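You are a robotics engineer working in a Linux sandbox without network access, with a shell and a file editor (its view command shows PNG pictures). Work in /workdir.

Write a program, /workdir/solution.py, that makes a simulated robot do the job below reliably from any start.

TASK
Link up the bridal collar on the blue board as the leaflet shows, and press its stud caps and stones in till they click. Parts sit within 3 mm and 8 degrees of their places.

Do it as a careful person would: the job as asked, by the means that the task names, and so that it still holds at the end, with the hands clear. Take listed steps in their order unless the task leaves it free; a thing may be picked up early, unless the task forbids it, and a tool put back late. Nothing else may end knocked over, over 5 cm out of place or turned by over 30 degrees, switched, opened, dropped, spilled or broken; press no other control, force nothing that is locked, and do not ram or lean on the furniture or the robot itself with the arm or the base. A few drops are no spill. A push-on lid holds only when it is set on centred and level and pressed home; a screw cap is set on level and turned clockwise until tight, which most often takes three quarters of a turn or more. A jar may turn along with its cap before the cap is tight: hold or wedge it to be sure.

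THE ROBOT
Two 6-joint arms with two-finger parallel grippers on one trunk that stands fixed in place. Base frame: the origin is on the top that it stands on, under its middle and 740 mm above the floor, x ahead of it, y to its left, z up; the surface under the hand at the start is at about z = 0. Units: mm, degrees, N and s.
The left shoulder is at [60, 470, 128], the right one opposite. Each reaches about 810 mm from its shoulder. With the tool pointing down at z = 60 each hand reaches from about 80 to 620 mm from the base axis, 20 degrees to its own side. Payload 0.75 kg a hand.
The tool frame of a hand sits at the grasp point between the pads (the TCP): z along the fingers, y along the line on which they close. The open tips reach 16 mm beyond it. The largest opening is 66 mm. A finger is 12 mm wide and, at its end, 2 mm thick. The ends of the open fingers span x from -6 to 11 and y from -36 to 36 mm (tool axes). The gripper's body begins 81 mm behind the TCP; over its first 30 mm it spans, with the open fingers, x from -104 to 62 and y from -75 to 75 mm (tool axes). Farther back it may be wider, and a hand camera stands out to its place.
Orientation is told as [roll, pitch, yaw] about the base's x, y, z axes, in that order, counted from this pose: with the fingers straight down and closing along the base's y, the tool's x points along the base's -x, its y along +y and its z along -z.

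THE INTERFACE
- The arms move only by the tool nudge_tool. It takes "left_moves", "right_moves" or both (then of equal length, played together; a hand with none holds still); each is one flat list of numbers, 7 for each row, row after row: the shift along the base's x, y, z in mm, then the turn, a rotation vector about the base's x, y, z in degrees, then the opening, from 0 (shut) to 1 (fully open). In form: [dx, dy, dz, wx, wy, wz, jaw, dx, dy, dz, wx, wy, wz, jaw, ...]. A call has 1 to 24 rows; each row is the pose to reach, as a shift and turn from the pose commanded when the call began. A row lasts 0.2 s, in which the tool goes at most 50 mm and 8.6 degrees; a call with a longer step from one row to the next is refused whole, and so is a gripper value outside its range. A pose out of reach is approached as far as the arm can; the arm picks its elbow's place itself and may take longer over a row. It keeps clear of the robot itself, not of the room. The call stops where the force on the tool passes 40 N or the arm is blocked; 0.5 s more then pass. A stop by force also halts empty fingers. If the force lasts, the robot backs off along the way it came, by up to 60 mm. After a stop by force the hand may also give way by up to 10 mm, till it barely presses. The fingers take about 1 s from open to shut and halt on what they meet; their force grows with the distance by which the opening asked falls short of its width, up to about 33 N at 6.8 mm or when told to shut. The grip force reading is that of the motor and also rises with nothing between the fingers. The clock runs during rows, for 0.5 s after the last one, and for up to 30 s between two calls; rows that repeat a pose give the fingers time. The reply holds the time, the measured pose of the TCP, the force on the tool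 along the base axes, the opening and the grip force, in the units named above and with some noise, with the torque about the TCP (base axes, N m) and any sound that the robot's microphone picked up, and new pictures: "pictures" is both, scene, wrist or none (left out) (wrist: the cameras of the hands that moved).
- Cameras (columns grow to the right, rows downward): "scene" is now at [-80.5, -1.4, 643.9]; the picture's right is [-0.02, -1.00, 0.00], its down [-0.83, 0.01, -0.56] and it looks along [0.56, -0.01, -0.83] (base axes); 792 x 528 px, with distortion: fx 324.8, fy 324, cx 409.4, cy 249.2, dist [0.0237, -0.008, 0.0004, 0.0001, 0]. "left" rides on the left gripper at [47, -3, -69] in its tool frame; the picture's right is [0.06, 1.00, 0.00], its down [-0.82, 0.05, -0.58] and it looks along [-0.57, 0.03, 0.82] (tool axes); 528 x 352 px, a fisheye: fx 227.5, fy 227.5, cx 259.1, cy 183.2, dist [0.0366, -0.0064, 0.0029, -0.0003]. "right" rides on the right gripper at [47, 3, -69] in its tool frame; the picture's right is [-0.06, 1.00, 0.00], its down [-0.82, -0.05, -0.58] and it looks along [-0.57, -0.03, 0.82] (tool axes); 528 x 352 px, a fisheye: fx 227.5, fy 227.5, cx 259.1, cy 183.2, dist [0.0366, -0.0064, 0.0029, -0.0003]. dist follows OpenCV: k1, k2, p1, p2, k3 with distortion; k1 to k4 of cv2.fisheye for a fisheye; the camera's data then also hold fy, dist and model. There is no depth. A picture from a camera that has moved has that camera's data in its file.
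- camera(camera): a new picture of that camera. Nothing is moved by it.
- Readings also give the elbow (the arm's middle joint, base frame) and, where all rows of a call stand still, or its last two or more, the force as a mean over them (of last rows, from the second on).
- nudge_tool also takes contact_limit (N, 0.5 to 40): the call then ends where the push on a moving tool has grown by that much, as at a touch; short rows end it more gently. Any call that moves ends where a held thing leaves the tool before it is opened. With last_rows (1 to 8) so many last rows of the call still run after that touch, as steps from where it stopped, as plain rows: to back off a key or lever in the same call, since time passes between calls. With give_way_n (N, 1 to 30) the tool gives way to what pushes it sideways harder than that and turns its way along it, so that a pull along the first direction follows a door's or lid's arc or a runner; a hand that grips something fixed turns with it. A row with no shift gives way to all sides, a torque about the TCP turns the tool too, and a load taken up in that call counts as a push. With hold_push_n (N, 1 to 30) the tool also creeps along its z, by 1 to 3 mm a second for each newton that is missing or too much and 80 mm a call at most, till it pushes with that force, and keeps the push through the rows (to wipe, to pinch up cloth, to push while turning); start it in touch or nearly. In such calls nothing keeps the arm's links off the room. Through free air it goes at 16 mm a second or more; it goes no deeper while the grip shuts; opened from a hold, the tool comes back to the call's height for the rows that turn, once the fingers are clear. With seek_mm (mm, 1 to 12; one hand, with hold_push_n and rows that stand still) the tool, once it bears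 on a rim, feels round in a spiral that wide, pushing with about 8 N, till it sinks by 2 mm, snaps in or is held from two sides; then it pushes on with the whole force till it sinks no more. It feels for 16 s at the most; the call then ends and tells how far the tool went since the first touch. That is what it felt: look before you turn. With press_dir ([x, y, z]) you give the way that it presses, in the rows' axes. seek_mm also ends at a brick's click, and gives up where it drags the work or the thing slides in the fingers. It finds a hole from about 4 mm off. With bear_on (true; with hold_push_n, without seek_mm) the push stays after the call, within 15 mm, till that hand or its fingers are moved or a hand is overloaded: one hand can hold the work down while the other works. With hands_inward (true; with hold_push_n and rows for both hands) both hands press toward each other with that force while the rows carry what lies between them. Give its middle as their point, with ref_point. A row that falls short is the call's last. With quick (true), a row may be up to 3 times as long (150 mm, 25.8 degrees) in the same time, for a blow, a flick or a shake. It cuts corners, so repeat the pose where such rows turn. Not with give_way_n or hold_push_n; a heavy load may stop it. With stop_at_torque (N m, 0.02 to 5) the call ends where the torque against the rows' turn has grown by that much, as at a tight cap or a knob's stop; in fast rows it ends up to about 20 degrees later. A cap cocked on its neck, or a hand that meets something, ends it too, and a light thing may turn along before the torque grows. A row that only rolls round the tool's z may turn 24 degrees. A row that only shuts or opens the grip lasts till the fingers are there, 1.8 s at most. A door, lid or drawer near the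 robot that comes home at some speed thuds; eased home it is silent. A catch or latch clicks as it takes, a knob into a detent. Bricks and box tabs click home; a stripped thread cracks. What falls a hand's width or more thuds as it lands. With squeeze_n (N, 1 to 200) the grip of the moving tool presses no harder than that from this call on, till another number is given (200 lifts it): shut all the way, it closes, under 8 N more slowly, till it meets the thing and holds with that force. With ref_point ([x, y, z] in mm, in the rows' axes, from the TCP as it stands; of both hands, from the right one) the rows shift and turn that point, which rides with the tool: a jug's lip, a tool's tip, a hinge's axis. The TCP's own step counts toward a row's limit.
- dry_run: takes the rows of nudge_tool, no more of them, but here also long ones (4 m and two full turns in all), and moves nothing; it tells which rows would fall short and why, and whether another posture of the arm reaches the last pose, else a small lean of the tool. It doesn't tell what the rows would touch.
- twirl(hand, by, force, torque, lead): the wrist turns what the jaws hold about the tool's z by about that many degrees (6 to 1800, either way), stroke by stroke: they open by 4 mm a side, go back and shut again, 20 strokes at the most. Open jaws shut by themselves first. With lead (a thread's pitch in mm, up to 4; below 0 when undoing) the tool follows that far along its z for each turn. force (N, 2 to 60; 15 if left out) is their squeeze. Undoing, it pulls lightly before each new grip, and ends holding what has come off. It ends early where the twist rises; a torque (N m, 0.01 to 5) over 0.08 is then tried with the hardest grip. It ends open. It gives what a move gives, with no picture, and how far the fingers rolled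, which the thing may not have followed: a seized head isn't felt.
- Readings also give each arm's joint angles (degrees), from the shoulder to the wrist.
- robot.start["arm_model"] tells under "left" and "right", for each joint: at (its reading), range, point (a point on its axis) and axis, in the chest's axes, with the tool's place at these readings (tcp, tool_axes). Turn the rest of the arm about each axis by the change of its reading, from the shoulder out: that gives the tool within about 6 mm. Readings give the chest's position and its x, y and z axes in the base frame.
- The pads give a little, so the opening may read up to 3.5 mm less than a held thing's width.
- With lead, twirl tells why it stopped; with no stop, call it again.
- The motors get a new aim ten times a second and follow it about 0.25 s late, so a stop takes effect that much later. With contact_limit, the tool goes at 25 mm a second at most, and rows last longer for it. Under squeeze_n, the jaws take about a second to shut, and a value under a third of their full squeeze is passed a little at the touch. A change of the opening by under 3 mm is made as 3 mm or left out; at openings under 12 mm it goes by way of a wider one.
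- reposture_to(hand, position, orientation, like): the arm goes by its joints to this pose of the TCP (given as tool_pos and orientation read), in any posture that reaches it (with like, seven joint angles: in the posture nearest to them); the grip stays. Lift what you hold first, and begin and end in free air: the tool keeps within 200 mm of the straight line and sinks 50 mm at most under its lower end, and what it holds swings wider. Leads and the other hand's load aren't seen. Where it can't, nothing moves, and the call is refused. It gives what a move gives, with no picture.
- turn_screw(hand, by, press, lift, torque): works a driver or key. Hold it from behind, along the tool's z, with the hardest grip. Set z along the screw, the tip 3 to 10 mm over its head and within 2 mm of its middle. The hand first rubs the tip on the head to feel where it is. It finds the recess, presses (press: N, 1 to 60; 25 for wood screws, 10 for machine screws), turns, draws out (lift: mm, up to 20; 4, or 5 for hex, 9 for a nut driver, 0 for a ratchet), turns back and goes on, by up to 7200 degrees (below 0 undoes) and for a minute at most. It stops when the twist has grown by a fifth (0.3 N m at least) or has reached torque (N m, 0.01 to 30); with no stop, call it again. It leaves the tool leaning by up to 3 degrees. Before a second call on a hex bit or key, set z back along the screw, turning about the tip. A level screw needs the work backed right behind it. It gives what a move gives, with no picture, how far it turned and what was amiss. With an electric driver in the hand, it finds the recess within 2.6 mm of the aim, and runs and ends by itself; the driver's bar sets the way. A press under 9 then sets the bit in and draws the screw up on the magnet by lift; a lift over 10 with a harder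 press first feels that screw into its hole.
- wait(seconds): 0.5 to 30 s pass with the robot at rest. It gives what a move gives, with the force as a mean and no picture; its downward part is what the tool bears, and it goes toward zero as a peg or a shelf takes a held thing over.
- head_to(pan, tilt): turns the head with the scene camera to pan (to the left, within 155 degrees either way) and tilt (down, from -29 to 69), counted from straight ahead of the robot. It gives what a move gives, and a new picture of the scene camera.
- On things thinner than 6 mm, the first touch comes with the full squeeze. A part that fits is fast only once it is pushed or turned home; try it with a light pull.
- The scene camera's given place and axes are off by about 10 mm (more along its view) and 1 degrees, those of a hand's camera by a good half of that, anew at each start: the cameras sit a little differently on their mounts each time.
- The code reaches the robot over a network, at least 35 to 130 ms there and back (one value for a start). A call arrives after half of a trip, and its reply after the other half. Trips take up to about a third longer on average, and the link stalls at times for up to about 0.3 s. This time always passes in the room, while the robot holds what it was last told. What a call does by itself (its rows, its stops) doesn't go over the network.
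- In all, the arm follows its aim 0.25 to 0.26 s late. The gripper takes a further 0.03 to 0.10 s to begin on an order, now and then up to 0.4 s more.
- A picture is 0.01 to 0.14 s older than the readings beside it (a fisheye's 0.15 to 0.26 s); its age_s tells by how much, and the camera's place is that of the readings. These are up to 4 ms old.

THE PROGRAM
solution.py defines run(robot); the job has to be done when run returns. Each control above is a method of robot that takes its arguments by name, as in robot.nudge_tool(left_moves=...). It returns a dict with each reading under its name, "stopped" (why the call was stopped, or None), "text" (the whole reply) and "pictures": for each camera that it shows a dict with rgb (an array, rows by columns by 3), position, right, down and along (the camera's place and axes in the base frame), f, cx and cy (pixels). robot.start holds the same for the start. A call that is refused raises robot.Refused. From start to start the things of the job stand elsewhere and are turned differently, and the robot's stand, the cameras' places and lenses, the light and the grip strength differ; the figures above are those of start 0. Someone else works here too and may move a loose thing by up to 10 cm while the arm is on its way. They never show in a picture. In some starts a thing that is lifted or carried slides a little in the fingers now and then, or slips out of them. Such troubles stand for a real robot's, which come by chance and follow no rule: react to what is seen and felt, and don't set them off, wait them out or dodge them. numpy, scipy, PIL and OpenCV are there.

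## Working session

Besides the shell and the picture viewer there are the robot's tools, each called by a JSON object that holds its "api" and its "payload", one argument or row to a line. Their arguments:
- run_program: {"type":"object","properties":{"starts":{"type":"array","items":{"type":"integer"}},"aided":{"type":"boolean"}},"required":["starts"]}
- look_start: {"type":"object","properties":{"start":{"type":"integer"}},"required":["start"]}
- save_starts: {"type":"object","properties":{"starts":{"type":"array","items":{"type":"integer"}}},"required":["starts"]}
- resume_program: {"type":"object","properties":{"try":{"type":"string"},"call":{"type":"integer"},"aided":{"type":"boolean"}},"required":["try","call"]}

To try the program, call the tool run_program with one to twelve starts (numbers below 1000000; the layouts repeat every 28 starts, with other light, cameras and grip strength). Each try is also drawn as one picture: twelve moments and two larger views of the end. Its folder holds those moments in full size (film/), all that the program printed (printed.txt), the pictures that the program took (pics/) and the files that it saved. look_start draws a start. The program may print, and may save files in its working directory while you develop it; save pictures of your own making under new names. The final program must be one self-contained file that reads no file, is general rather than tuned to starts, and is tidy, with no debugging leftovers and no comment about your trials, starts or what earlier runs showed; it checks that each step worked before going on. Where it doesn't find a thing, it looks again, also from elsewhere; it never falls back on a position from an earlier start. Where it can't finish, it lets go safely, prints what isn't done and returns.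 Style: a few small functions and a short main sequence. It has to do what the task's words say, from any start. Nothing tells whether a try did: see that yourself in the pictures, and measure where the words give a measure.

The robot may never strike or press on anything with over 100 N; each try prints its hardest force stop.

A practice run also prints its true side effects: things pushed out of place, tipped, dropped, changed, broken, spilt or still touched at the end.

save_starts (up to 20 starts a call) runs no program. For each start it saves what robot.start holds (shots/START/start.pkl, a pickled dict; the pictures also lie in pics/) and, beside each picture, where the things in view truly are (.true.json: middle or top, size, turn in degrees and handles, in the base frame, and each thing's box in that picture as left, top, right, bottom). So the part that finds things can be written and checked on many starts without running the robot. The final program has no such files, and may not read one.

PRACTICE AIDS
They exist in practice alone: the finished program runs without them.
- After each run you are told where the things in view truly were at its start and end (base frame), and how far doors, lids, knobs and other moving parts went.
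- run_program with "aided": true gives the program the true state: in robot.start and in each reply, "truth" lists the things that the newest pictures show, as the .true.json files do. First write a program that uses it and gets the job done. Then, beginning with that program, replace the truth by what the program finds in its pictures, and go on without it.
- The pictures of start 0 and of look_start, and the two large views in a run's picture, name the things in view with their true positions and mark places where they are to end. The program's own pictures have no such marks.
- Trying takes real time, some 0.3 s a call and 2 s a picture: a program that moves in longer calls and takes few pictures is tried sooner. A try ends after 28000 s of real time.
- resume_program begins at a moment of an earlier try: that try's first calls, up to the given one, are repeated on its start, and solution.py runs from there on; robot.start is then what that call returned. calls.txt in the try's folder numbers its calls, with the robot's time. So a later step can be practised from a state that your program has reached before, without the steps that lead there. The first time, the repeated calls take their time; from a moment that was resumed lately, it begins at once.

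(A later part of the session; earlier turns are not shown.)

View /workdir/v/a.png

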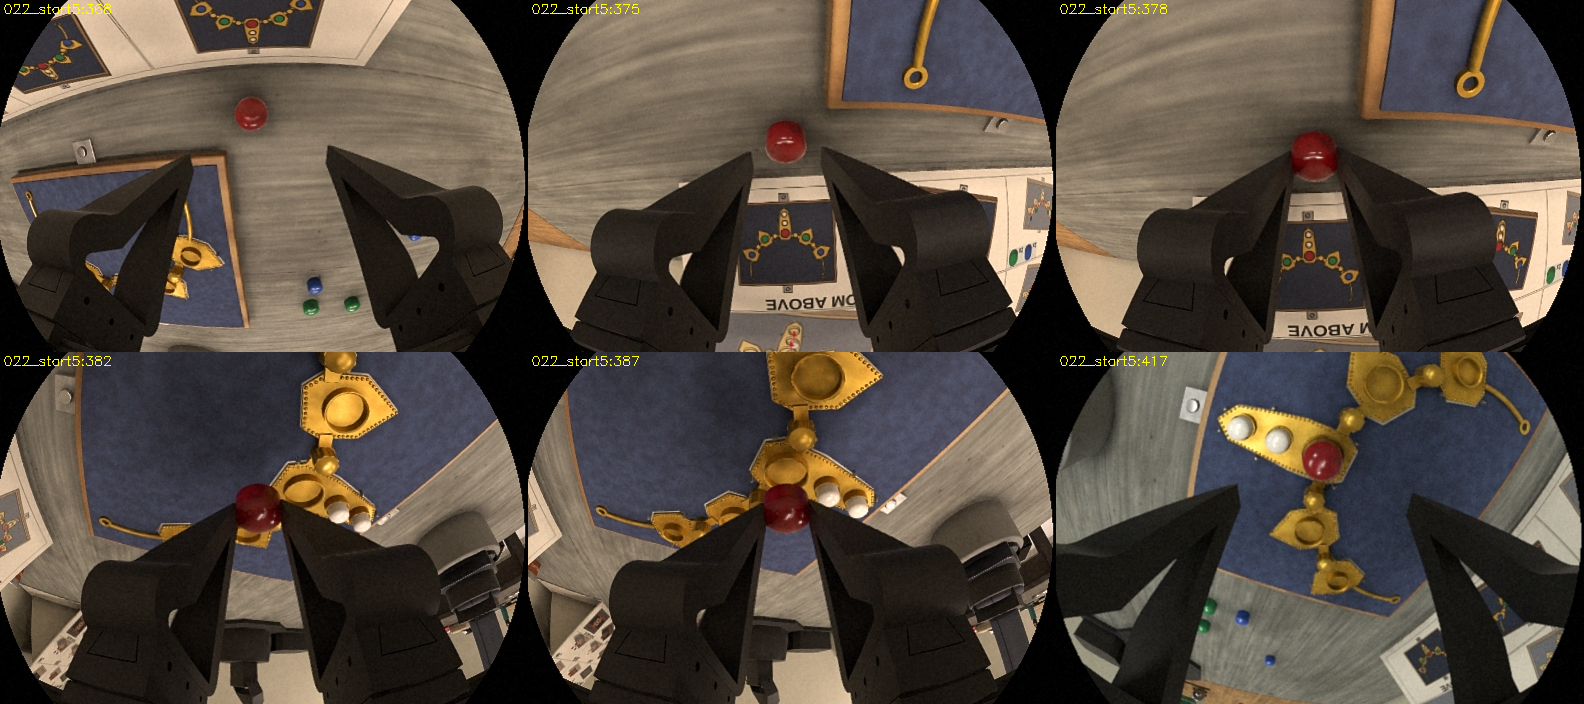

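```bash
cd /workdir && cat b.sh && wc -l src/*.py && cat src/a_head.py src/b_parts.py src/c_sight.py
```

```text
cat src/a_head.py src/b_parts.py src/c_sight.py src/d_arm.py src/e_bench.py src/f_fetch.py ${1:-src/g_job.py} src/z_dev.py > solution.py && python -m py_compile solution.py
   72 src/a_head.py
  147 src/b_parts.py
  162 src/c_sight.py
  192 src/d_arm.py
  130 src/e_bench.py
  208 src/f_fetch.py
  128 src/g_job.py
   27 src/x_dry.py
   60 src/z_dev.py
 1126 total
"""Link up the bridal collar on the blue board, then press in its stud caps and stones.

The arm readings are too coarse for this work, so each hand camera is first tied to its own
fingertips and to the board. Every part is then measured in the fingers and steered onto its place.
Lengths are in mm, angles in degrees, poses are 4 x 4 matrices.
"""
import copy

import cv2
import numpy as np
from scipy import ndimage, optimize
from scipy.spatial.transform import Rotation


class Trouble(Exception):
    """A step did not work."""


# ---------------------------------------------------------------- poses

def pose(shift=(0, 0, 0), turn=(0, 0, 0)):
    T = np.eye(4)
    T[:3, :3] = cv2.Rodrigues(np.radians(np.asarray(turn, float)))[0]
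    T[:3, 3] = shift
    return T


def flat(x, y, z=0.0, yaw=0.0):
    return pose((x, y, z), (0, 0, yaw))


def inv(T):
    return np.linalg.inv(T)


def carry(T, points):
    return np.asarray(points, float) @ T[:3, :3].T + T[:3, 3]


def gap(A, B):
    """The shift and the rotation vector that lead from pose B to pose A."""
    turn = Rotation.from_matrix(A[:3, :3] @ B[:3, :3].T).as_rotvec(degrees=True)
    return np.r_[A[:3, 3] - B[:3, 3], turn]


def yaw_of(T):
    return np.degrees(np.arctan2(T[1, 0], T[0, 0]))


def tilt_of(T):
    return np.degrees(np.arccos(np.clip(T[2, 2], -1, 1)))


def apart(A, B):
    return np.linalg.norm(A[:2, 3] - B[:2, 3])


def on_level(T, height):
    return flat(*T[:2, 3], height, yaw_of(T))


def raised(T, height):
    return pose((0, 0, height)) @ T


def backed(T, length):
    return T @ pose((0, 0, length))


def unit(v):
    return v / (np.linalg.norm(v, axis=-1, keepdims=True) + 1e-12)

# ---------------------------------------------------------------- the kit

FELT, FELT_HEIGHT = np.array([124.15, 104.45]), 16.0        # half sizes; the board's x is to the right
LUG, BEZEL_TOP, BEZEL_FLOOR, STUD_TOP, CAP_SEAT = 26.5, 7.5, 2.2, 11.0, 4.5
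SHADES = {"gold": (0.5, 0.5, -1), "red": (1, -1, 0), "green": (-1, 1, 0), "blue": (-1, 0, 1),
          "white": (0.2, 0.2, 0.6), "dark": (-0.33, -0.33, -0.33)}


def along_sides(corners, step):
    """Points on the sides of a closed polygon, clear of its corners, each with its side's direction."""
    points, ways = [], []
    for a, b in zip(corners, np.roll(corners, -1, 0)):
        count = int(np.linalg.norm(b - a) / step)
        points += list(np.linspace(a, b, count + 1)[1:-1])
        ways += [unit(b - a)] * (count - 1)
    return np.array(points), np.array(ways)


def ring(middle, radius, heights):
    angles = np.linspace(0, 2 * np.pi, max(16, int(radius)), endpoint=False)
    return np.concatenate([np.c_[radius * np.cos(angles), radius * np.sin(angles), 0 * angles + z] for z in heights]) + middle


class Drawing:
    """Lines that look the same from everywhere. As in all outlines, the inside is to the left of their way."""
    blur = 1

    def __init__(self, shade, points, ways):
        self.shade, self.points, self.ways = shade, points, ways

    def outline(self, eye):
        return self.points, self.ways


class Round:
    """A stone or a stud cap: a cylinder with a dome. Its origin is in the middle of its base."""
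    blur = 2.5                                              # px; the gloss washes its outline out

    def __init__(self, name, shade, contrast, radius, shoulder, height):
        self.name, self.shade, self.contrast, self.radius, self.height = name, shade, contrast, radius, height
        arc = np.linspace(0, np.pi / 2, 12)
        self.profile = np.r_[[(radius, 0)], np.c_[radius * np.cos(arc), shoulder + (height - shoulder) * np.sin(arc)]]
        self.grip = np.array([0, 0, 0.6 * shoulder])        # where the fingertips go
        self.width, self.spikes = 2 * radius, np.zeros((0, 3))
        self.hulls = [np.r_[ring((0, 0, 0), radius, (0, shoulder)), ring((0, 0, 0), 0.6 * radius, [height - 1])]]
        self.rim = self.hulls[0][:, :2]

    def outline(self, eye):
        sight = unit(eye - (0, 0, self.height / 2))
        across = unit(np.cross((1e-6, 0, 1), sight))
        angles = np.linspace(0, 2 * np.pi, 60, endpoint=False)[:, None]
        out = np.cos(angles) * across + np.sin(angles) * np.cross(sight, across)
        farthest = self.profile[(np.c_[np.hypot(*out.T[:2]), out[:, 2]] @ self.profile.T).argmax(1)]
        return np.c_[unit(out[:, :2]) * farthest[:, :1], farthest[:, 1]], np.cross(sight, out)


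class Plate:
    """A gold plate. Its origin is under the middle of the line through its lugs, and its tip points along -y."""
    shade, height, blur = "gold", STUD_TOP, 1

    def __init__(self, name, flank, bezels, studs=(), eyes=(), wire=0):
        self.name, self.width = name, 2 * bezels[0][0].radius + 3.2
        self.grip = np.array([0, bezels[0][1], 3.7])        # it is held by the wall of its first bezel
        self.bezels = [(stone, flat(0, y, BEZEL_FLOOR)) for stone, y in bezels]
        self.studs = [(CAP, flat(side * LUG, 0, CAP_SEAT)) for side in studs]
        self.spikes = np.concatenate([ring((0, y, 0), stone.radius + 1.6, [BEZEL_TOP]) for stone, y in bezels[1:]]
                                     + [ring((side * LUG, 0, 0), 2, [STUD_TOP]) for side in studs]
                                     + [ring((side * 23, 0, 0), 5, [CAP_SEAT + 1]) for side in eyes])
        half = np.array([(11, 12), (17, 3)] + flank, float)
        self.corners = np.r_[half, (half * (-1, 1))[-2::-1]]
        self.stencil = self.draw(studs + eyes, eyes, wire)
        rims = [rim[:, 0] / 10 - 80 for rim in cv2.findContours(self.stencil, cv2.RETR_LIST, cv2.CHAIN_APPROX_NONE)[0]]
        self.rim = np.concatenate([rim[::18] for rim in rims])
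        self.ways = np.concatenate([unit(np.roll(rim, 7, 0) - np.roll(rim, -7, 0))[::18] for rim in rims])
        self.top = np.where(abs(self.rim[:, 0]) > 17.5, 4.4 if eyes else 2.0, 2.0) + 0.5 * (self.rim[:, 0] * wire > 17.5)
        self.distances = cv2.distanceTransform(1 - self.stencil, cv2.DIST_L2, 5)[::10, ::10] / 10
        flanks = (self.rim[:, 0] < -17.5, abs(self.rim[:, 0]) <= 17.5, self.rim[:, 0] > 17.5)
        self.hulls = [np.r_[np.insert(self.rim[flank], 2, 0, 1), np.insert(self.rim[flank], 2, 4, 1)] for flank in flanks]

    def distance(self, points):
        """The least distance from the plate's area to some points in its frame."""
        x, y = np.clip(points[:, :2] + 80.5, 0, 159).astype(int).T
        return self.distances[y, x].min()

    def draw(self, lugs, eyes, wire):
        """The plate's area at ten pixels to the mm, with its origin in the middle."""
        def at(*points):
            return np.round((np.array(points) + 80) * 10).astype(np.int32)
        stencil = np.zeros((1600, 1600), np.uint8)
        cv2.fillPoly(stencil, [at(*self.corners)], 1)
        for side in lugs:
            cv2.line(stencil, *at((0, 0), (side * LUG, 0)), 1, 78)
            cv2.circle(stencil, *at((side * LUG, 0)), 65, 1, -1)
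        for side in eyes:
            cv2.circle(stencil, *at((side * LUG, 0)), 24, 0, -1)
        if wire:
            bow = np.array([(16, -2.6), (25.8, -0.8), (35.7, 2.6), (45.6, 7.2), (57, 14.4), (60.9, 17.4)]) * (wire, 1)
            cv2.polylines(stencil, [at(*bow[:-1])], False, 1, 30)
            cv2.circle(stencil, *at(bow[-1]), 55, 1, -1)
            cv2.circle(stencil, *at(bow[-1]), 25, 0, -1)
        return stencil

    def outline(self, eye):
        facing = ((eye[:2] - self.rim) * self.ways[:, ::-1] * (1, -1)).sum(1) > 0
        return np.c_[self.rim, self.top - 0.7 * facing], np.c_[self.ways, 0 * self.top]


CAP = Round("stud cap", "gold", 0.45, 6.2, 7.0, 11.0)
WHITE = Round("white stone", "white", 0.75, 6.5, 10.5, 14.0)
RED = Round("red stone", "red", 0.6, 11.0, 10.5, 16.0)
BLUE = Round("blue stone", "blue", 0.45, 8.0, 10.5, 15.0)
GREEN = Round("green stone", "green", 0.22, 9.5, 10.5, 16.0)
SHORT, LONG = [(17, -18), (0, -38)], [(17, -22), (11, -64), (0, -74)]
PENDANT = Plate("pendant plate", LONG, [(WHITE, -32.8), (WHITE, -55.9), (RED, -5.8)], studs=(-1, 1))
LEFT_END = Plate("left end plate", SHORT, [(BLUE, -7.9)], studs=(1,), wire=-1)
RIGHT_END = Plate("right end plate", SHORT, [(BLUE, -7.9)], studs=(-1,), wire=1)
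LINK = Plate("link plate", SHORT, [(GREEN, -7.9)], eyes=(-1, 1))

PLACES = {"pendant": (PENDANT, flat(0, -23.2)),
          "right end": (RIGHT_END, flat(83.06, 28.68, yaw=64)), "left end": (LEFT_END, flat(-83.06, 28.68, yaw=-64)),
          "right link": (LINK, flat(48.97, -9.14, yaw=32)), "left link": (LINK, flat(-48.97, -9.14, yaw=-32))}
FELT_EDGE = Drawing("blue", *along_sides(np.array([(1, 1, 0), (-1, 1, 0), (-1, -1, 0), (1, -1, 0)]) * np.r_[FELT, 0], 6))
MARKS = Drawing("line", *np.concatenate([along_sides(carry(place, np.insert(plate.corners, 2, 0, 1)), 2.5)
                                         for plate, place in PLACES.values()], 1))

# A hand's frame lies between its fingertips: z up the fingers, y along their travel, x away from its camera.
FINGER_EDGES = (((-5.64, 3.01, 2.27), (-14.28, 22.4, 46.29), 20), ((0.7, -0.02, 0.01), (-3.62, 0.06, -0.14), 5),
                ((27.83, 6.46, 63.15), (5.97, 0.37, 3.69), 30))
FINGER_HULL = np.array([(4.7, 0, 0), (-4.9, 0, 0), (-5.2, 2, 0), (-14.3, 22.4, 46.3), (-20, 40, 59), (3, 60, 77),
                        (33, 8, 77)])


def finger_edges(opening):
    points = np.concatenate([np.linspace(*edge) for edge in FINGER_EDGES]) + (0, opening / 2, 0)
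    ways = np.concatenate([[unit(np.subtract(a, b))] * count for a, b, count in FINGER_EDGES])
    return Drawing("dark", np.r_[points, points * (1, -1, 1)], np.r_[ways, ways * (-1, 1, -1)])


def clearance(hand, opening, points):
    """The least distance from a hand's fingers, body and camera to some points."""
    x, y, z = carry(inv(hand), points).T
    fingers = np.max([abs(y) - opening / 2 - 2 - 0.44 * z, x - 5 - 0.38 * z, -x - 5 - 0.2 * z, -z, z - 97], 0)
    body = np.max([abs(y) - 75, x - 107, -x - 60, 97 - z], 0)
    camera = np.max([abs(y) - 25, x + 25, -x - 66, 68 - z], 0)
    return min(fingers.min(), body.min() - 8, camera.min() - 8)


# ---------------------------------------------------------------- pictures

class View:
    """A picture taken from pose T, scaled so that the grey table reads about 1 in each colour."""

    def __init__(self, picture, T, grey=(100, 100, 100)):
        self.lens, self.T, self.grey = picture, T, grey
        self.rgb = picture["rgb"].astype(np.float32) / np.float32(grey)
        self.hidden = np.zeros(self.rgb.shape[:2], np.uint8)
        if picture["model"] == "fisheye":
            self.hidden = 1 - cv2.circle(self.hidden, (round(picture["cx"]), round(picture["cy"])), 255, 1, -1)

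    def pixels(self, points):
        x, y, z = np.moveaxis(carry(inv(self.T), points), -1, 0)
        k, r = self.lens["dist"], np.hypot(x, y) + 1e-9
        if self.lens["model"] == "fisheye":
            angle = np.arctan2(r, z)
            scale = angle * np.polyval([*k[::-1], 1], angle ** 2) / r
        else:
            slope = np.minimum(r / np.maximum(z, 1e-3), 2)
            scale = slope * np.polyval([k[1], k[0], 1], slope ** 2) / r
        return np.stack([self.lens["f"] * scale * x + self.lens["cx"], self.lens["fy"] * scale * y + self.lens["cy"]], -1)

    def hide(self, points, margin=2):
        hull = cv2.convexHull(self.pixels(points).round().astype(np.int32))
        cv2.polylines(cv2.fillPoly(self.hidden, [hull], 1), [hull], True, 1, 2 * margin)

    def without(self, things, margin=2):
        view = copy.copy(self)
        view.hidden = self.hidden.copy()
        for part, T in things:
            for hull in part.hulls:
                view.hide(carry(T, hull), margin)
        return view

    def colours(self, pixels):
        """The colours at an array of pixel positions; NaN where nothing is seen."""
        shown = np.where(self.hidden[..., None], np.float32(np.nan), self.rgb)
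        return cv2.remap(shown, pixels.astype(np.float32), None, cv2.INTER_LINEAR, borderValue=(np.nan,) * 3)

    def from_above(self, middle, half, step=1.0):
        """A level map round a point, with y down its rows: its points and their colours."""
        x, y = np.meshgrid(*[np.arange(-size, size + 0.01, step) for size in np.broadcast_to(half, 2)])
        points = np.dstack([x, y, 0 * x]) + middle
        return points, self.colours(self.pixels(points))


def find_edges(view, shade, pixels, normals, reach):
    """How far along each normal the shade falls off (or a thin white line lies), and how sharply."""
    steps = np.arange(-reach - 4, reach + 4.1, 0.5)
    colours = view.colours(pixels[:, None] + normals[:, None] * steps[:, None])
    if shade == "line":
        level = colours[..., ::2].min(-1)
        sharp = (level - (np.roll(level, 5, 1) + np.roll(level, -5, 1)) / 2) / 2
        sharp = ndimage.gaussian_filter1d(sharp, 1.0, radius=2)
    else:
        sharp = -2 * ndimage.gaussian_filter1d(colours @ SHADES[shade], 1.5, order=1, radius=4)
    if shade == "dark":
        sharp *= np.roll(colours.mean(-1), 5, 1) < 0.6
    best = np.nan_to_num(sharp * (1 - 0.4 * (steps / reach) ** 2))[:, 8:-8].argmax(1) + 8
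    before, peak, after = np.take_along_axis(sharp, best[:, None] + (-1, 0, 1), 1).T
    offsets = steps[best] + 0.25 * (before - after) / np.minimum(before - 2 * peak + after, -1e-6)
    strength = np.where(abs(offsets - steps[best]) < 0.75, peak, 0)
    return np.nan_to_num(offsets), np.where(np.isnan(sharp[:, len(steps) // 2]), np.nan, strength)


def match(view, shape, T, reach):
    """Pair a shape's outline at pose T with the edges near it; also the share of its visible part that has one."""
    points, ways = shape.outline(carry(inv(T), view.T[:3, 3]))
    pixels = view.pixels(carry(T, points))
    normals = unit(view.pixels(carry(T, points + 0.1 * ways)) - pixels)[:, ::-1] * (-1, 1)
    offsets, strength = find_edges(view, shape.shade, pixels, normals, reach)
    found = strength > 0.035
    seen = np.isfinite(strength).sum()
    share = (found & (abs(offsets) < shape.blur)).sum() / max(seen, len(points) / 4)
    return view, points[found], (pixels + normals * offsets[:, None])[found], normals[found], share


def fit(views, shape, start, spread, reaches=(6, 3, 2, 2)):
    """The pose near start (spread: its doubt, in its own axes) that lays a shape on the edges in the views."""
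    def misses(x, pairs):
        T = start @ pose(*(x * spread).reshape(2, 3))
        return np.concatenate([((view.pixels(carry(T, points)) - pixels) * normals).sum(1)
                               for view, points, pixels, normals, _ in pairs])
    x = np.zeros(6)
    for reach in reaches:
        pairs = [match(view, shape, start @ pose(*(x * spread).reshape(2, 3)), reach) for view in views]
        for noise in np.array([0.6, 0.4, 0.25, 0.2]) * reach:
            miss = misses(x, pairs)
            J = np.transpose([(misses(x + 1e-3 * d, pairs) - miss) / 1e-3 for d in np.eye(6)])
            weight = 0.25 / (noise ** 2 + miss ** 2)
            x -= np.linalg.solve(J.T * weight @ J + np.eye(6), J.T * weight @ miss + x)
    T = start @ pose(*(x * spread).reshape(2, 3))
    return T, min(match(view, shape, T, 1 + shape.blur)[-1] for view in views)


def best_fit(fits):
    return max(fits, key=lambda found: found[1])


def likeness(colours, shade):
    """How strongly each colour has a shade and no other."""
    r, g, b = np.moveaxis(np.nan_to_num(colours), -1, 0)
    return {"gold": np.minimum(np.minimum(g - b, 2 * (r - b)), 3 * (g - b) - 1.5 * (r - g)),
            "red": np.minimum(r - g, r - g - 3 * (g - b)), "green": g - np.maximum(r, b), "blue": b - np.maximum(r, g),
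            "white": np.minimum(np.minimum(r, g), b)}[shade]


def peaks(score, apart, count=6):
    tops = np.argwhere((score == ndimage.maximum_filter(score, apart)) & (score > 0))
    return [tuple(top) for top in tops[np.argsort(-score[tuple(tops.T)])][:count]]


def spot_round(view, part, middle, half):
    """Likely poses of a stone or cap on the level through middle, each after its score."""
    points, colours = view.from_above(np.add(middle, (0, 0, 0.7 * part.height)), half, 1.5)
    level = cv2.GaussianBlur(likeness(colours, part.shade), (0, 0), part.radius / 4)
    size = round((part.radius + 11) / 1.5)
    ring = cv2.circle(np.zeros((2 * size + 1,) * 2, np.uint8), (size, size), size, 1)
    score = level - np.maximum(cv2.dilate(level, ring), np.median(level[np.isfinite(colours[..., 0])]))
    return [(score[top] / part.contrast, flat(*points[top][:2], middle[2])) for top in peaks(score, 13)]


def spot_plate(view, part, middle, half, step=2.0):
    """Likely poses of a plate on the level through middle, each after its score."""
    points, colours = view.from_above(np.add(middle, (0, 0, 2)), half, step)
    level = np.clip(likeness(colours, "gold") / 0.35, 0, 1)
    size = 2 * round(80 / step) + 1
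    inside = cv2.resize(part.stencil.astype(np.float32), (size, size), interpolation=cv2.INTER_AREA)
    near = cv2.dilate(inside, np.ones((2 * round(10 / step) + 1,) * 2))
    mask = (2 * inside - near) / inside.sum()
    yaws = np.arange(0, 360, 6)
    scores = np.array([cv2.filter2D(level, -1, ndimage.rotate(mask, -yaw, reshape=False, order=1),
                                    borderType=cv2.BORDER_CONSTANT) for yaw in yaws])
    score, found = scores.max(0), []
    for top in peaks(score - 0.25, round(50 / step), 8):
        start = flat(*points[top][:2], middle[2], yaws[scores[(...,) + top].argmax()])
        T, share = fit([view], part, start, (3, 3, 5, 1, 1, 5), (4, 2, 2))
        found.append((share, flat(*T[:2, 3], middle[2], yaw_of(T))))
    return found


def spot_board(view):
    """The pose of the felt in a picture of the whole table."""
    points, colours = view.from_above((260, 0, FELT_HEIGHT), (260, 400), 2.0)
    blue = (likeness(colours, "blue") > 0.1 * np.nan_to_num(colours[..., 2])).astype(np.float32)
    inside = cv2.blur(blue, tuple(FELT[::-1].astype(int)))
    start = flat(*points[np.unravel_index(inside.argmax(), inside.shape)], -90)
    return fit([view], FELT_EDGE, start, (20, 20, 12, 1.2, 1.2, 10), (12, 6, 3, 2, 2))


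def spot_leaflets(view, board):
    """Points on the leaflets that lean at the back of the table, found from the bright edges at their feet."""
    points, colours = view.from_above((540, 0, 0), (200, 620), 4.0)
    level = ndimage.median_filter(likeness(colours, "white"), (15, 1))
    rise = (level[:, 3:] > 1.2 * level[:, :-3]) & (level[:, :-3] > 0.55) & (level[:, 3:] > 1.1)
    rise &= (abs(carry(inv(board), points[:, 3:])[..., :2]) > FELT + 35).any(-1)
    first = ndimage.grey_closing(np.where(rise.any(1), rise.argmax(1), rise.shape[1]), 15)
    feet = points[np.arange(len(points)), first + 1][first < rise.shape[1]]
    return np.concatenate([feet + (0.45 * height, 0, height) for height in range(0, 270, 15)])
```

```bash
cd /workdir && cat src/d_arm.py src/e_bench.py
```

```text
# ---------------------------------------------------------------- one arm

LINKS = ((0, 0, 0), (0, 0, 0), (59.55, 0, 300), (0, 0, 300), (0, 0, 0), (0, 0, 0))
JOINT_AXES = np.eye(3)[[2, 1, 1, 2, 1, 2]]
WRIST, TOOL_POINT = np.array([2.7, 0, 216.3]), np.array([2.7, 0, 16.6])     # in the hand's frame
STIFFNESS = np.array([6000, 6000, 6000, 1000, 1000, 1000])                 # N mm for a degree
FULL_OPENING, FULL_STRETCH, SAFE_HEIGHT, LANE = 66.0, 594.0, 70.0, (230.0, 320.0)


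def camera_pose(picture):
    T = pose(picture["position"])
    T[:3, :3] = Rotation.from_matrix(np.transpose([picture[axis] for axis in ("right", "down", "along")])).as_matrix()
    return T


def way_out(T):
    """The poses that lead a hand from T up to a safe height, away from the robot's stand and into the lane."""
    up = backed(T, max(SAFE_HEIGHT - T[2, 3], 0) / T[2, 2])
    out = pose((*unit(up[:2, 3]) * max(195 - np.linalg.norm(up[:2, 3]), 0), 0)) @ up
    return [up, out, pose((np.clip(out[0, 3], *LANE) - out[0, 3], 0, 0)) @ out]


class Arm:
    """An arm that is moved by its joint angles, with their errors and their play made up for."""

    def __init__(self, robot, side):
        self.robot, self.side = robot, side
        self.shoulder = np.array([60.0, 470.0 if side == "left" else -470.0, 128.0])
        self.rest = flat(300, self.shoulder[1], 210)
        self.base, self.offsets, self.flange = np.eye(4), np.zeros(6), np.eye(4)
        self.play = np.array([(0, 0.2), (-0.9, 1.1), (-0.3, 0.4), (0, 0.25), (0, 0.3), (0, 0.25)])  # middle, half width
        self.play_doubt = np.array([np.diag([0.3, 0.3 * half]) ** 2 for half in self.play[:, 1]])
        self.opening, self.grey, self.clicks = FULL_OPENING, (100, 100, 100), 0
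        self.part = self.held = self.source = None          # the part in work, its pose in the hand and where it lay
        self.read(robot.start)
        self.aim = self.q
        self.mount = inv(self.hand()) @ camera_pose(robot.start["pictures"][side])

    def forward(self, q):
        T = pose(self.shoulder)
        for link, axis, angle in zip(LINKS, JOINT_AXES, q):
            T = T @ pose(link, axis * angle)
        return T @ pose(turn=(0, 180, 0)) @ pose(-WRIST)

    def inverse(self, T, limit=1000.0):
        x, y, z = carry(T, WRIST) - self.shoulder
        upper, fore, kink = np.linalg.norm(LINKS[2]), LINKS[3][2], np.arctan2(LINKS[2][0], LINKS[2][2])
        out = min(np.hypot(x, y), np.sqrt(limit ** 2 - z ** 2))
        bend = np.arccos(np.clip((out ** 2 + z ** 2 - upper ** 2 - fore ** 2) / (2 * upper * fore), -1, 1))
        lift = np.arctan2(out, z) - np.arctan2(fore * np.sin(bend), upper + fore * np.cos(bend))
        q = np.degrees([np.arctan2(y, x), lift - kink, bend + kink])
        R = inv(pose(turn=(0, 0, q[0])) @ pose(turn=(0, q[1] + q[2], 0))) @ T @ pose(turn=(0, 180, 0))
        return np.r_[q, np.degrees([np.arctan2(R[1, 2], R[0, 2]), np.arccos(R[2, 2]), np.arctan2(R[2, 1], -R[2, 0])])]

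    def hand(self, q=None):
        """Where the hand truly is."""
        return self.base @ self.forward((self.q if q is None else q) + self.offsets) @ self.flange

    def joints(self, T):
        """The joint readings that put the hand at T, or as near to it as the arm stretches."""
        return self.inverse(inv(self.base) @ T @ inv(self.flange), FULL_STRETCH) - self.offsets

    def stretch(self, T):
        return np.linalg.norm(carry(inv(self.base) @ T, WRIST) - self.shoulder)

    def bearing(self, point):
        x, y, _ = point - carry(self.base, self.shoulder)
        return np.degrees(np.arctan2(y, x))

    def read(self, reply):
        self.readings = [reply[f"{self.side}_{name}"] for name in ("tool_pos", "orientation", "joint angles")]
        T = pose(self.readings[0])
        T[:3, :3] = Rotation.from_euler("xyz", self.readings[1], degrees=True).as_matrix()
        self.q = self.inverse(T @ pose(-TOOL_POINT))
        self.width = reply[self.side + "_grip_width"]
        self.force = np.array(reply[self.side + "_contact_force"])
        heard = str(reply.get("heard"))
        self.clicks += heard.count("snap") + heard.count("click") - heard.count("pop")

    def anchor(self):
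        """Make the pose that the arm reads its commanded pose, from which all rows count."""
        aim, (position, orientation, angles) = self.q, self.readings
        self.read(self.robot.reposture_to(hand=self.side, position=position, orientation=orientation, like=angles))
        self.aim = aim

    def holds(self):
        return self.part is not None and self.opening == 0 and -4 < self.width - self.part.width < 1.5

    def look(self, masked=True):
        view = View(self.robot.camera(camera=self.side)["pictures"][self.side], self.hand() @ self.mount, self.grey)
        for side in (1, -1) if masked else ():
            view.hide(carry(self.hand(), (FINGER_HULL + (0, self.width / 2, 0)) * (1, side, 1)))
        return view

    def command(self, aims, **options):
        """Play a list of joint aims, split into rows and calls of the allowed length."""
        def tool(q):
            return self.forward(q) @ pose(TOOL_POINT)
        poses = [tool(self.aim)]
        for aim in aims:
            step = gap(tool(aim), poses[-1])
            count = int(max(np.linalg.norm(step[:3]) / 42, np.linalg.norm(step[3:]) / 7.8)) + 1
            poses += [tool(q) for q in np.linspace(self.aim, aim, count + 1)[1:]]
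            self.aim = np.array(aim)
        for first in range(0, len(poses) - 1, 24):
            rows = [np.r_[gap(T, poses[first]), self.opening / FULL_OPENING] for T in poses[first + 1:first + 25]]
            reply = self.robot.nudge_tool(**{self.side + "_moves": np.ravel(rows).tolist()}, **options)
            self.read(reply)
            if reply["stopped"]:
                self.aim = self.q
                raise Trouble(f"the {self.side} arm was stopped: {reply['stopped']}")

    def follow(self, path, free=True):
        """Lead the joints through a list of angles, each aim set beyond its angle by the joint's play."""
        start, last, lead, way, aims = self.q, self.q, self.aim - self.q, np.zeros(6), []
        for q in path:
            way = np.where(abs(q - last) > 0.01, np.sign(q - last), way)
            lead = np.where(way != 0, self.play[:, 0] + way * self.play[:, 1], lead)
            aims.append(q + lead)
            last = q
        self.command(aims + aims[-1:])
        if free:
            self.learn_play(way, np.linalg.norm(self.q[:3] - start[:3]))

    def learn_play(self, way, travel):
        for j, (half, doubt) in enumerate(zip(self.play[:, 1], self.play_doubt)):
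            doubt += np.diag([1.0, 0.3]) * 0.001 * (1 + min(travel, 40)) * half
            row = np.array([1, way[j]]) * abs(way[j])
            gain = doubt @ row / (row @ doubt @ row + 0.02 * half)
            self.play[j] += gain * (self.aim[j] - self.q[j] - row @ self.play[j])
            self.play[j, 1] = np.clip(self.play[j, 1], 0.05, 2.0)
            doubt -= np.outer(gain, row @ doubt)

    def route(self, poses, step):
        """Joint angles along straight lines through some poses, with the wrist turning evenly."""
        path, A = [self.q], self.hand()
        for B in poses:
            if B is not poses[-1] and np.allclose(A, B):
                continue
            qa, qb = path[-1], self.joints(B)
            ends = carry(A, WRIST), carry(B, WRIST)
            count = int(max(np.linalg.norm(ends[1] - ends[0]) / step, abs(qb - qa)[3:].max() / 7)) + 1
            for wrist, even in zip(np.linspace(*ends, count + 1)[1:], np.linspace(qa, qb, count + 1)[1:]):
                q = np.r_[self.joints(pose(wrist - carry(B, WRIST)) @ B)[:3], even[3:]]
                q[4] += (even - q)[1:3].sum()
                path.append(q)
            A = B
        return path[1:]

    def go(self, T, within=2.0, via=(), step=35.0):
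        """Move the hand to T, and mend its place till it is that near; tell if it is."""
        self.follow(self.route([*via, T], step))
        goal = self.joints(T)
        for _ in range(6):
            miss = gap(self.hand(goal), self.hand())
            if np.linalg.norm(miss[:3]) < within and abs(miss[3:]).max() < 0.5 + within / 2:
                return True
            self.follow([np.where(abs(goal - self.q) > (0.04, 0.06, 0.08, 0.15, 0.15, 0.4), goal, self.q)])
        return False

    def travel(self, T, within=3.0):
        """Move to T above the things on the table, and do the long moves and the turns in the clear lane."""
        close = apart(T, self.hand()) < 45 and abs(self.joints(T) - self.q)[3:].max() < 20
        return self.go(T, within, [] if close else way_out(self.hand()) + way_out(T)[::-1])

    def bear(self, T, force):
        """Aim the hand down at T so that it would press straight down with that force there."""
        goal = self.joints(T)
        way = np.sign(goal - self.joints(raised(T, 5)))
        rise = np.array([self.hand(goal + 0.01 * turn)[2, 3] - self.hand(goal)[2, 3] for turn in np.eye(6)]) / 0.01
        aim = goal + self.play[:, 0] + way * (0, 1, 1, 0, 1, 0) * self.play[:, 1] - np.degrees(rise) * force / STIFFNESS
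        self.command([*np.linspace(self.aim, aim, 4)[1:], aim])

    def set_opening(self, opening):
        self.opening = min(opening, FULL_OPENING)
        self.command([self.aim] * 2)

    def calibrate(self, sightings):
        """Fit the arm's errors to pairs of joint readings and true camera poses; tell if they explain these."""
        spread = np.array([25, 25, 5, 3] + [3] * 4 + [1, 1, 1, 0.5, 0.5, 3])

        def misses(x):
            errors = x * spread
            self.base = pose(self.shoulder) @ flat(*errors[:4]) @ pose(-self.shoulder)
            self.offsets, self.flange = np.r_[0, errors[4:8], 0], pose(errors[8:11], errors[11:])
            return np.concatenate([x] + [gap(self.hand(q) @ self.mount, T) / np.repeat([0.4, 0.15], 3)
                                         for q, T in sightings])
        rest = misses(optimize.least_squares(misses, np.zeros(14), loss="soft_l1", f_scale=3).x)[14:]
        note("calibration", self.side, len(sightings), np.percentile(abs(rest), 90), abs(rest).max())
        return np.percentile(abs(rest), 90) < 4



# ---------------------------------------------------------------- the bench

# From where a hand looks at the board: so far back, aside and up, with so much lean, roll and turn.
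SIGHTING_POSES = ((60, 0, 170, 12, 0, 0), (150, 0, 130, 30, 0, 0), (40, 50, 110, 5, -18, 30), (40, -50, 110, 5, 18, -30),
                  (0, 20, 75, 0, 0, -80), (0, -20, 75, 0, 0, 80), (20, 0, 70, 0, 0, 0), (110, 0, 220, 15, 0, 0),
                  (90, 0, 70, 35, 0, 0))


def grey_of(view, y):
    """The colour of the bare table as this view's camera sees it."""
    return np.nanmedian(view.from_above((280, y, 0), (130, 110), 4)[1], (0, 1)) * view.grey


class Bench:
    """The arms and all that is known of the table. Its frame is the one in which the board was first seen."""

    def __init__(self, robot):
        self.robot = robot
        self.arms = [Arm(robot, side) for side in ("left", "right")]
        self.laid, self.seated = {}, []         # the plates on the board by name; the caps and stones in them
        self.last_spot = None                   # where the part in work has left the fingers

    def make_way(self, worker=None):
        for arm in self.arms:
            if arm is not worker and apart(arm.hand(), arm.rest) + abs(arm.hand() - arm.rest)[2, 3] > 50:
                arm.travel(arm.rest, 30)

    def scene(self):
        self.make_way()
        return View(self.robot.camera(camera="scene")["pictures"]["scene"], self.scene_pose, self.scene_grey)

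    def on_felt(self, T, margin=0.0):
        return (abs(carry(inv(self.board), T[:3, 3])[:2]) < FELT + margin).all()

    def loose(self, view, part, middle, half):
        """Where a view seems to show a part lying free, on the table or on the felt; the likeliest first."""
        spot, found = spot_plate if isinstance(part, Plate) else spot_round, []
        feet = self.leaflets[self.leaflets[:, 2] == 0]
        for height in (0, FELT_HEIGHT):
            for score, T in spot(view, part, (*middle, height), half):
                behind = ((abs(feet[:, 1] - T[1, 3]) < 5) & (feet[:, 0] < T[0, 3])).any()
                used = any(apart(T, S) < 9 for _, S in [*self.laid.values(), *self.seated])
                if score > 0.55 and (self.on_felt(T) if height else not self.on_felt(T, 8)) and not behind and not used:
                    found.append((score, T))
        note("loose", part.name, [(round(s, 2), *T[:3, 3].round().tolist()) for s, T in sorted(found, key=lambda hit: -hit[0])])
        return [T for _, T in sorted(found, key=lambda hit: -hit[0])]

    def obstacles(self):
        rim = carry(self.board, np.concatenate([FELT_EDGE.points * size for size in (1.01, 1.07)]) + (0, 0, 3))
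        stand = [ring((0, 0, 0), 35, range(0, 330, 15)), ring((0, 0, 0), 55, [15])]
        placed = [ring(T[:3, 3], part.radius, [part.height - 4]) for part, T in self.seated]
        spikes = [carry(T, plate.spikes) for plate, T in self.laid.values()]
        return np.concatenate([self.leaflets, rim, carry(self.arms[0].base, np.concatenate(stand)), *placed, *spikes])

    def free_spots(self, part):
        """Poses in which a part can lie on the felt, clear of the collar and of the pins round its marks."""
        taken = [(plate, inv(mark)) for name, (plate, mark) in PLACES.items() if plate is not LINK or name in self.laid]
        for x, y, yaw in np.ndindex(23, 19, 12):
            T = flat(10 * x - 110, 10 * y - 90, 0, 30 * yaw)
            rim = carry(T, np.insert(part.rim, 2, 0, 1))
            if (abs(rim[:, :2]) < FELT - 8).all() and min(plate.distance(carry(S, rim)) for plate, S in taken) > 8:
                yield self.board @ T

    def board_in(self, view):
        """The board's pose as a close view shows it, so that the arm's last error drops out."""
        T, share = fit([view.without(self.laid.values())], MARKS, self.board, (2, 2, 0.3, 0.1, 0.1, 0.5), (5, 3, 2, 2))
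        note("board in", gap(T, self.board), share)
        return on_level(T, FELT_HEIGHT) if share > 0.6 else self.board

    def refresh(self, view):
        """Measure the laid plates anew, each with all else that lies in the way blanked out."""
        for name, (plate, T) in self.laid.items():
            rest = [thing for other, thing in self.laid.items() if other != name] + self.seated
            S, share = fit([view.without(rest)], plate, T, (1.5, 1.5, 0.3, 0.3, 0.3, 1), (5, 3, 2, 2))
            note("refresh", name, gap(S, T), share)
            if share > 0.7:
                self.laid[name] = plate, on_level(S, FELT_HEIGHT)


def survey(bench):
    """Find the board and the leaflets with the head's camera."""
    bench.make_way()
    for pan, tilt in ((0, 62), (-15, 55), (15, 55)):
        picture = bench.robot.head_to(pan=pan, tilt=tilt)["pictures"]["scene"]
        bench.scene_grey = grey_of(View(picture, camera_pose(picture)), -330)
        view = View(picture, camera_pose(picture), bench.scene_grey)
        T, share = spot_board(view)
        if share > 0.6:
            bench.board = on_level(T, FELT_HEIGHT)
            bench.scene_pose = view.T = bench.board @ inv(T) @ view.T
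            bench.leaflets = spot_leaflets(view, bench.board)
            return
    raise Trouble("the blue board is not in sight")


def tie_to_fingers(arm):
    """Find where the hand's camera sits from the edges of its own fingers."""
    view, edges = arm.look(masked=False), finger_edges(FULL_OPENING)
    starts = [arm.hand() @ pose(np.multiply(corner, (6, 7, 8)) - (6, 7, 8)) for corner in np.ndindex(3, 3, 3)][::2]
    T, share = best_fit(fit([view], edges, start, (5, 5, 7, 0.7, 0.7, 0.7), (30, 20, 10, 5, 3, 2, 2)) for start in starts)
    note("fingers", gap(T, arm.hand()), share)
    if share > 0.75:
        arm.mount = inv(T) @ view.T
    return share > 0.75


def tie_to_board(bench, arm):
    """Look at the board from several postures and fit the arm's errors to what is seen."""
    bench.make_way()
    arm.grey = grey_of(arm.look(), 0.75 * arm.shoulder[1])
    middle, sightings, agree = bench.board[:3, 3], [], False
    distance = np.linalg.norm((middle - arm.shoulder)[:2])
    for back, aside, height, lean, roll, turn in SIGHTING_POSES:
        T = flat(*middle[:2], height, arm.bearing(middle)) @ pose((-max(back, distance - 540), aside, 0))
        T = T @ pose(turn=(0, -lean, 0)) @ pose(turn=(roll, 0, 0)) @ flat(0, 0, 0, turn)
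        if clearance(T, FULL_OPENING, bench.obstacles()) < 20:
            continue
        arm.travel(T, 30)
        if not sightings and not tie_to_fingers(arm):
            continue
        view = arm.look()
        B, _ = fit([view], FELT_EDGE, bench.board, (20, 20, 20, 4, 4, 4), (45, 25, 12, 6, 3))
        B, share = fit([view], MARKS, B, (3, 3, 3, 1, 1, 1), (5, 3, 2, 2))
        if share > 0.7:
            sightings.append((arm.q, bench.board @ inv(B) @ view.T))
            agree = arm.calibrate(sightings)
    if len(sightings) < 4 or not agree:
        raise Trouble(f"the {arm.side} camera could not be tied to the board")
    note("calibrated", arm.side, gap(arm.base, np.eye(4)), arm.offsets, gap(arm.flange, np.eye(4)))
```

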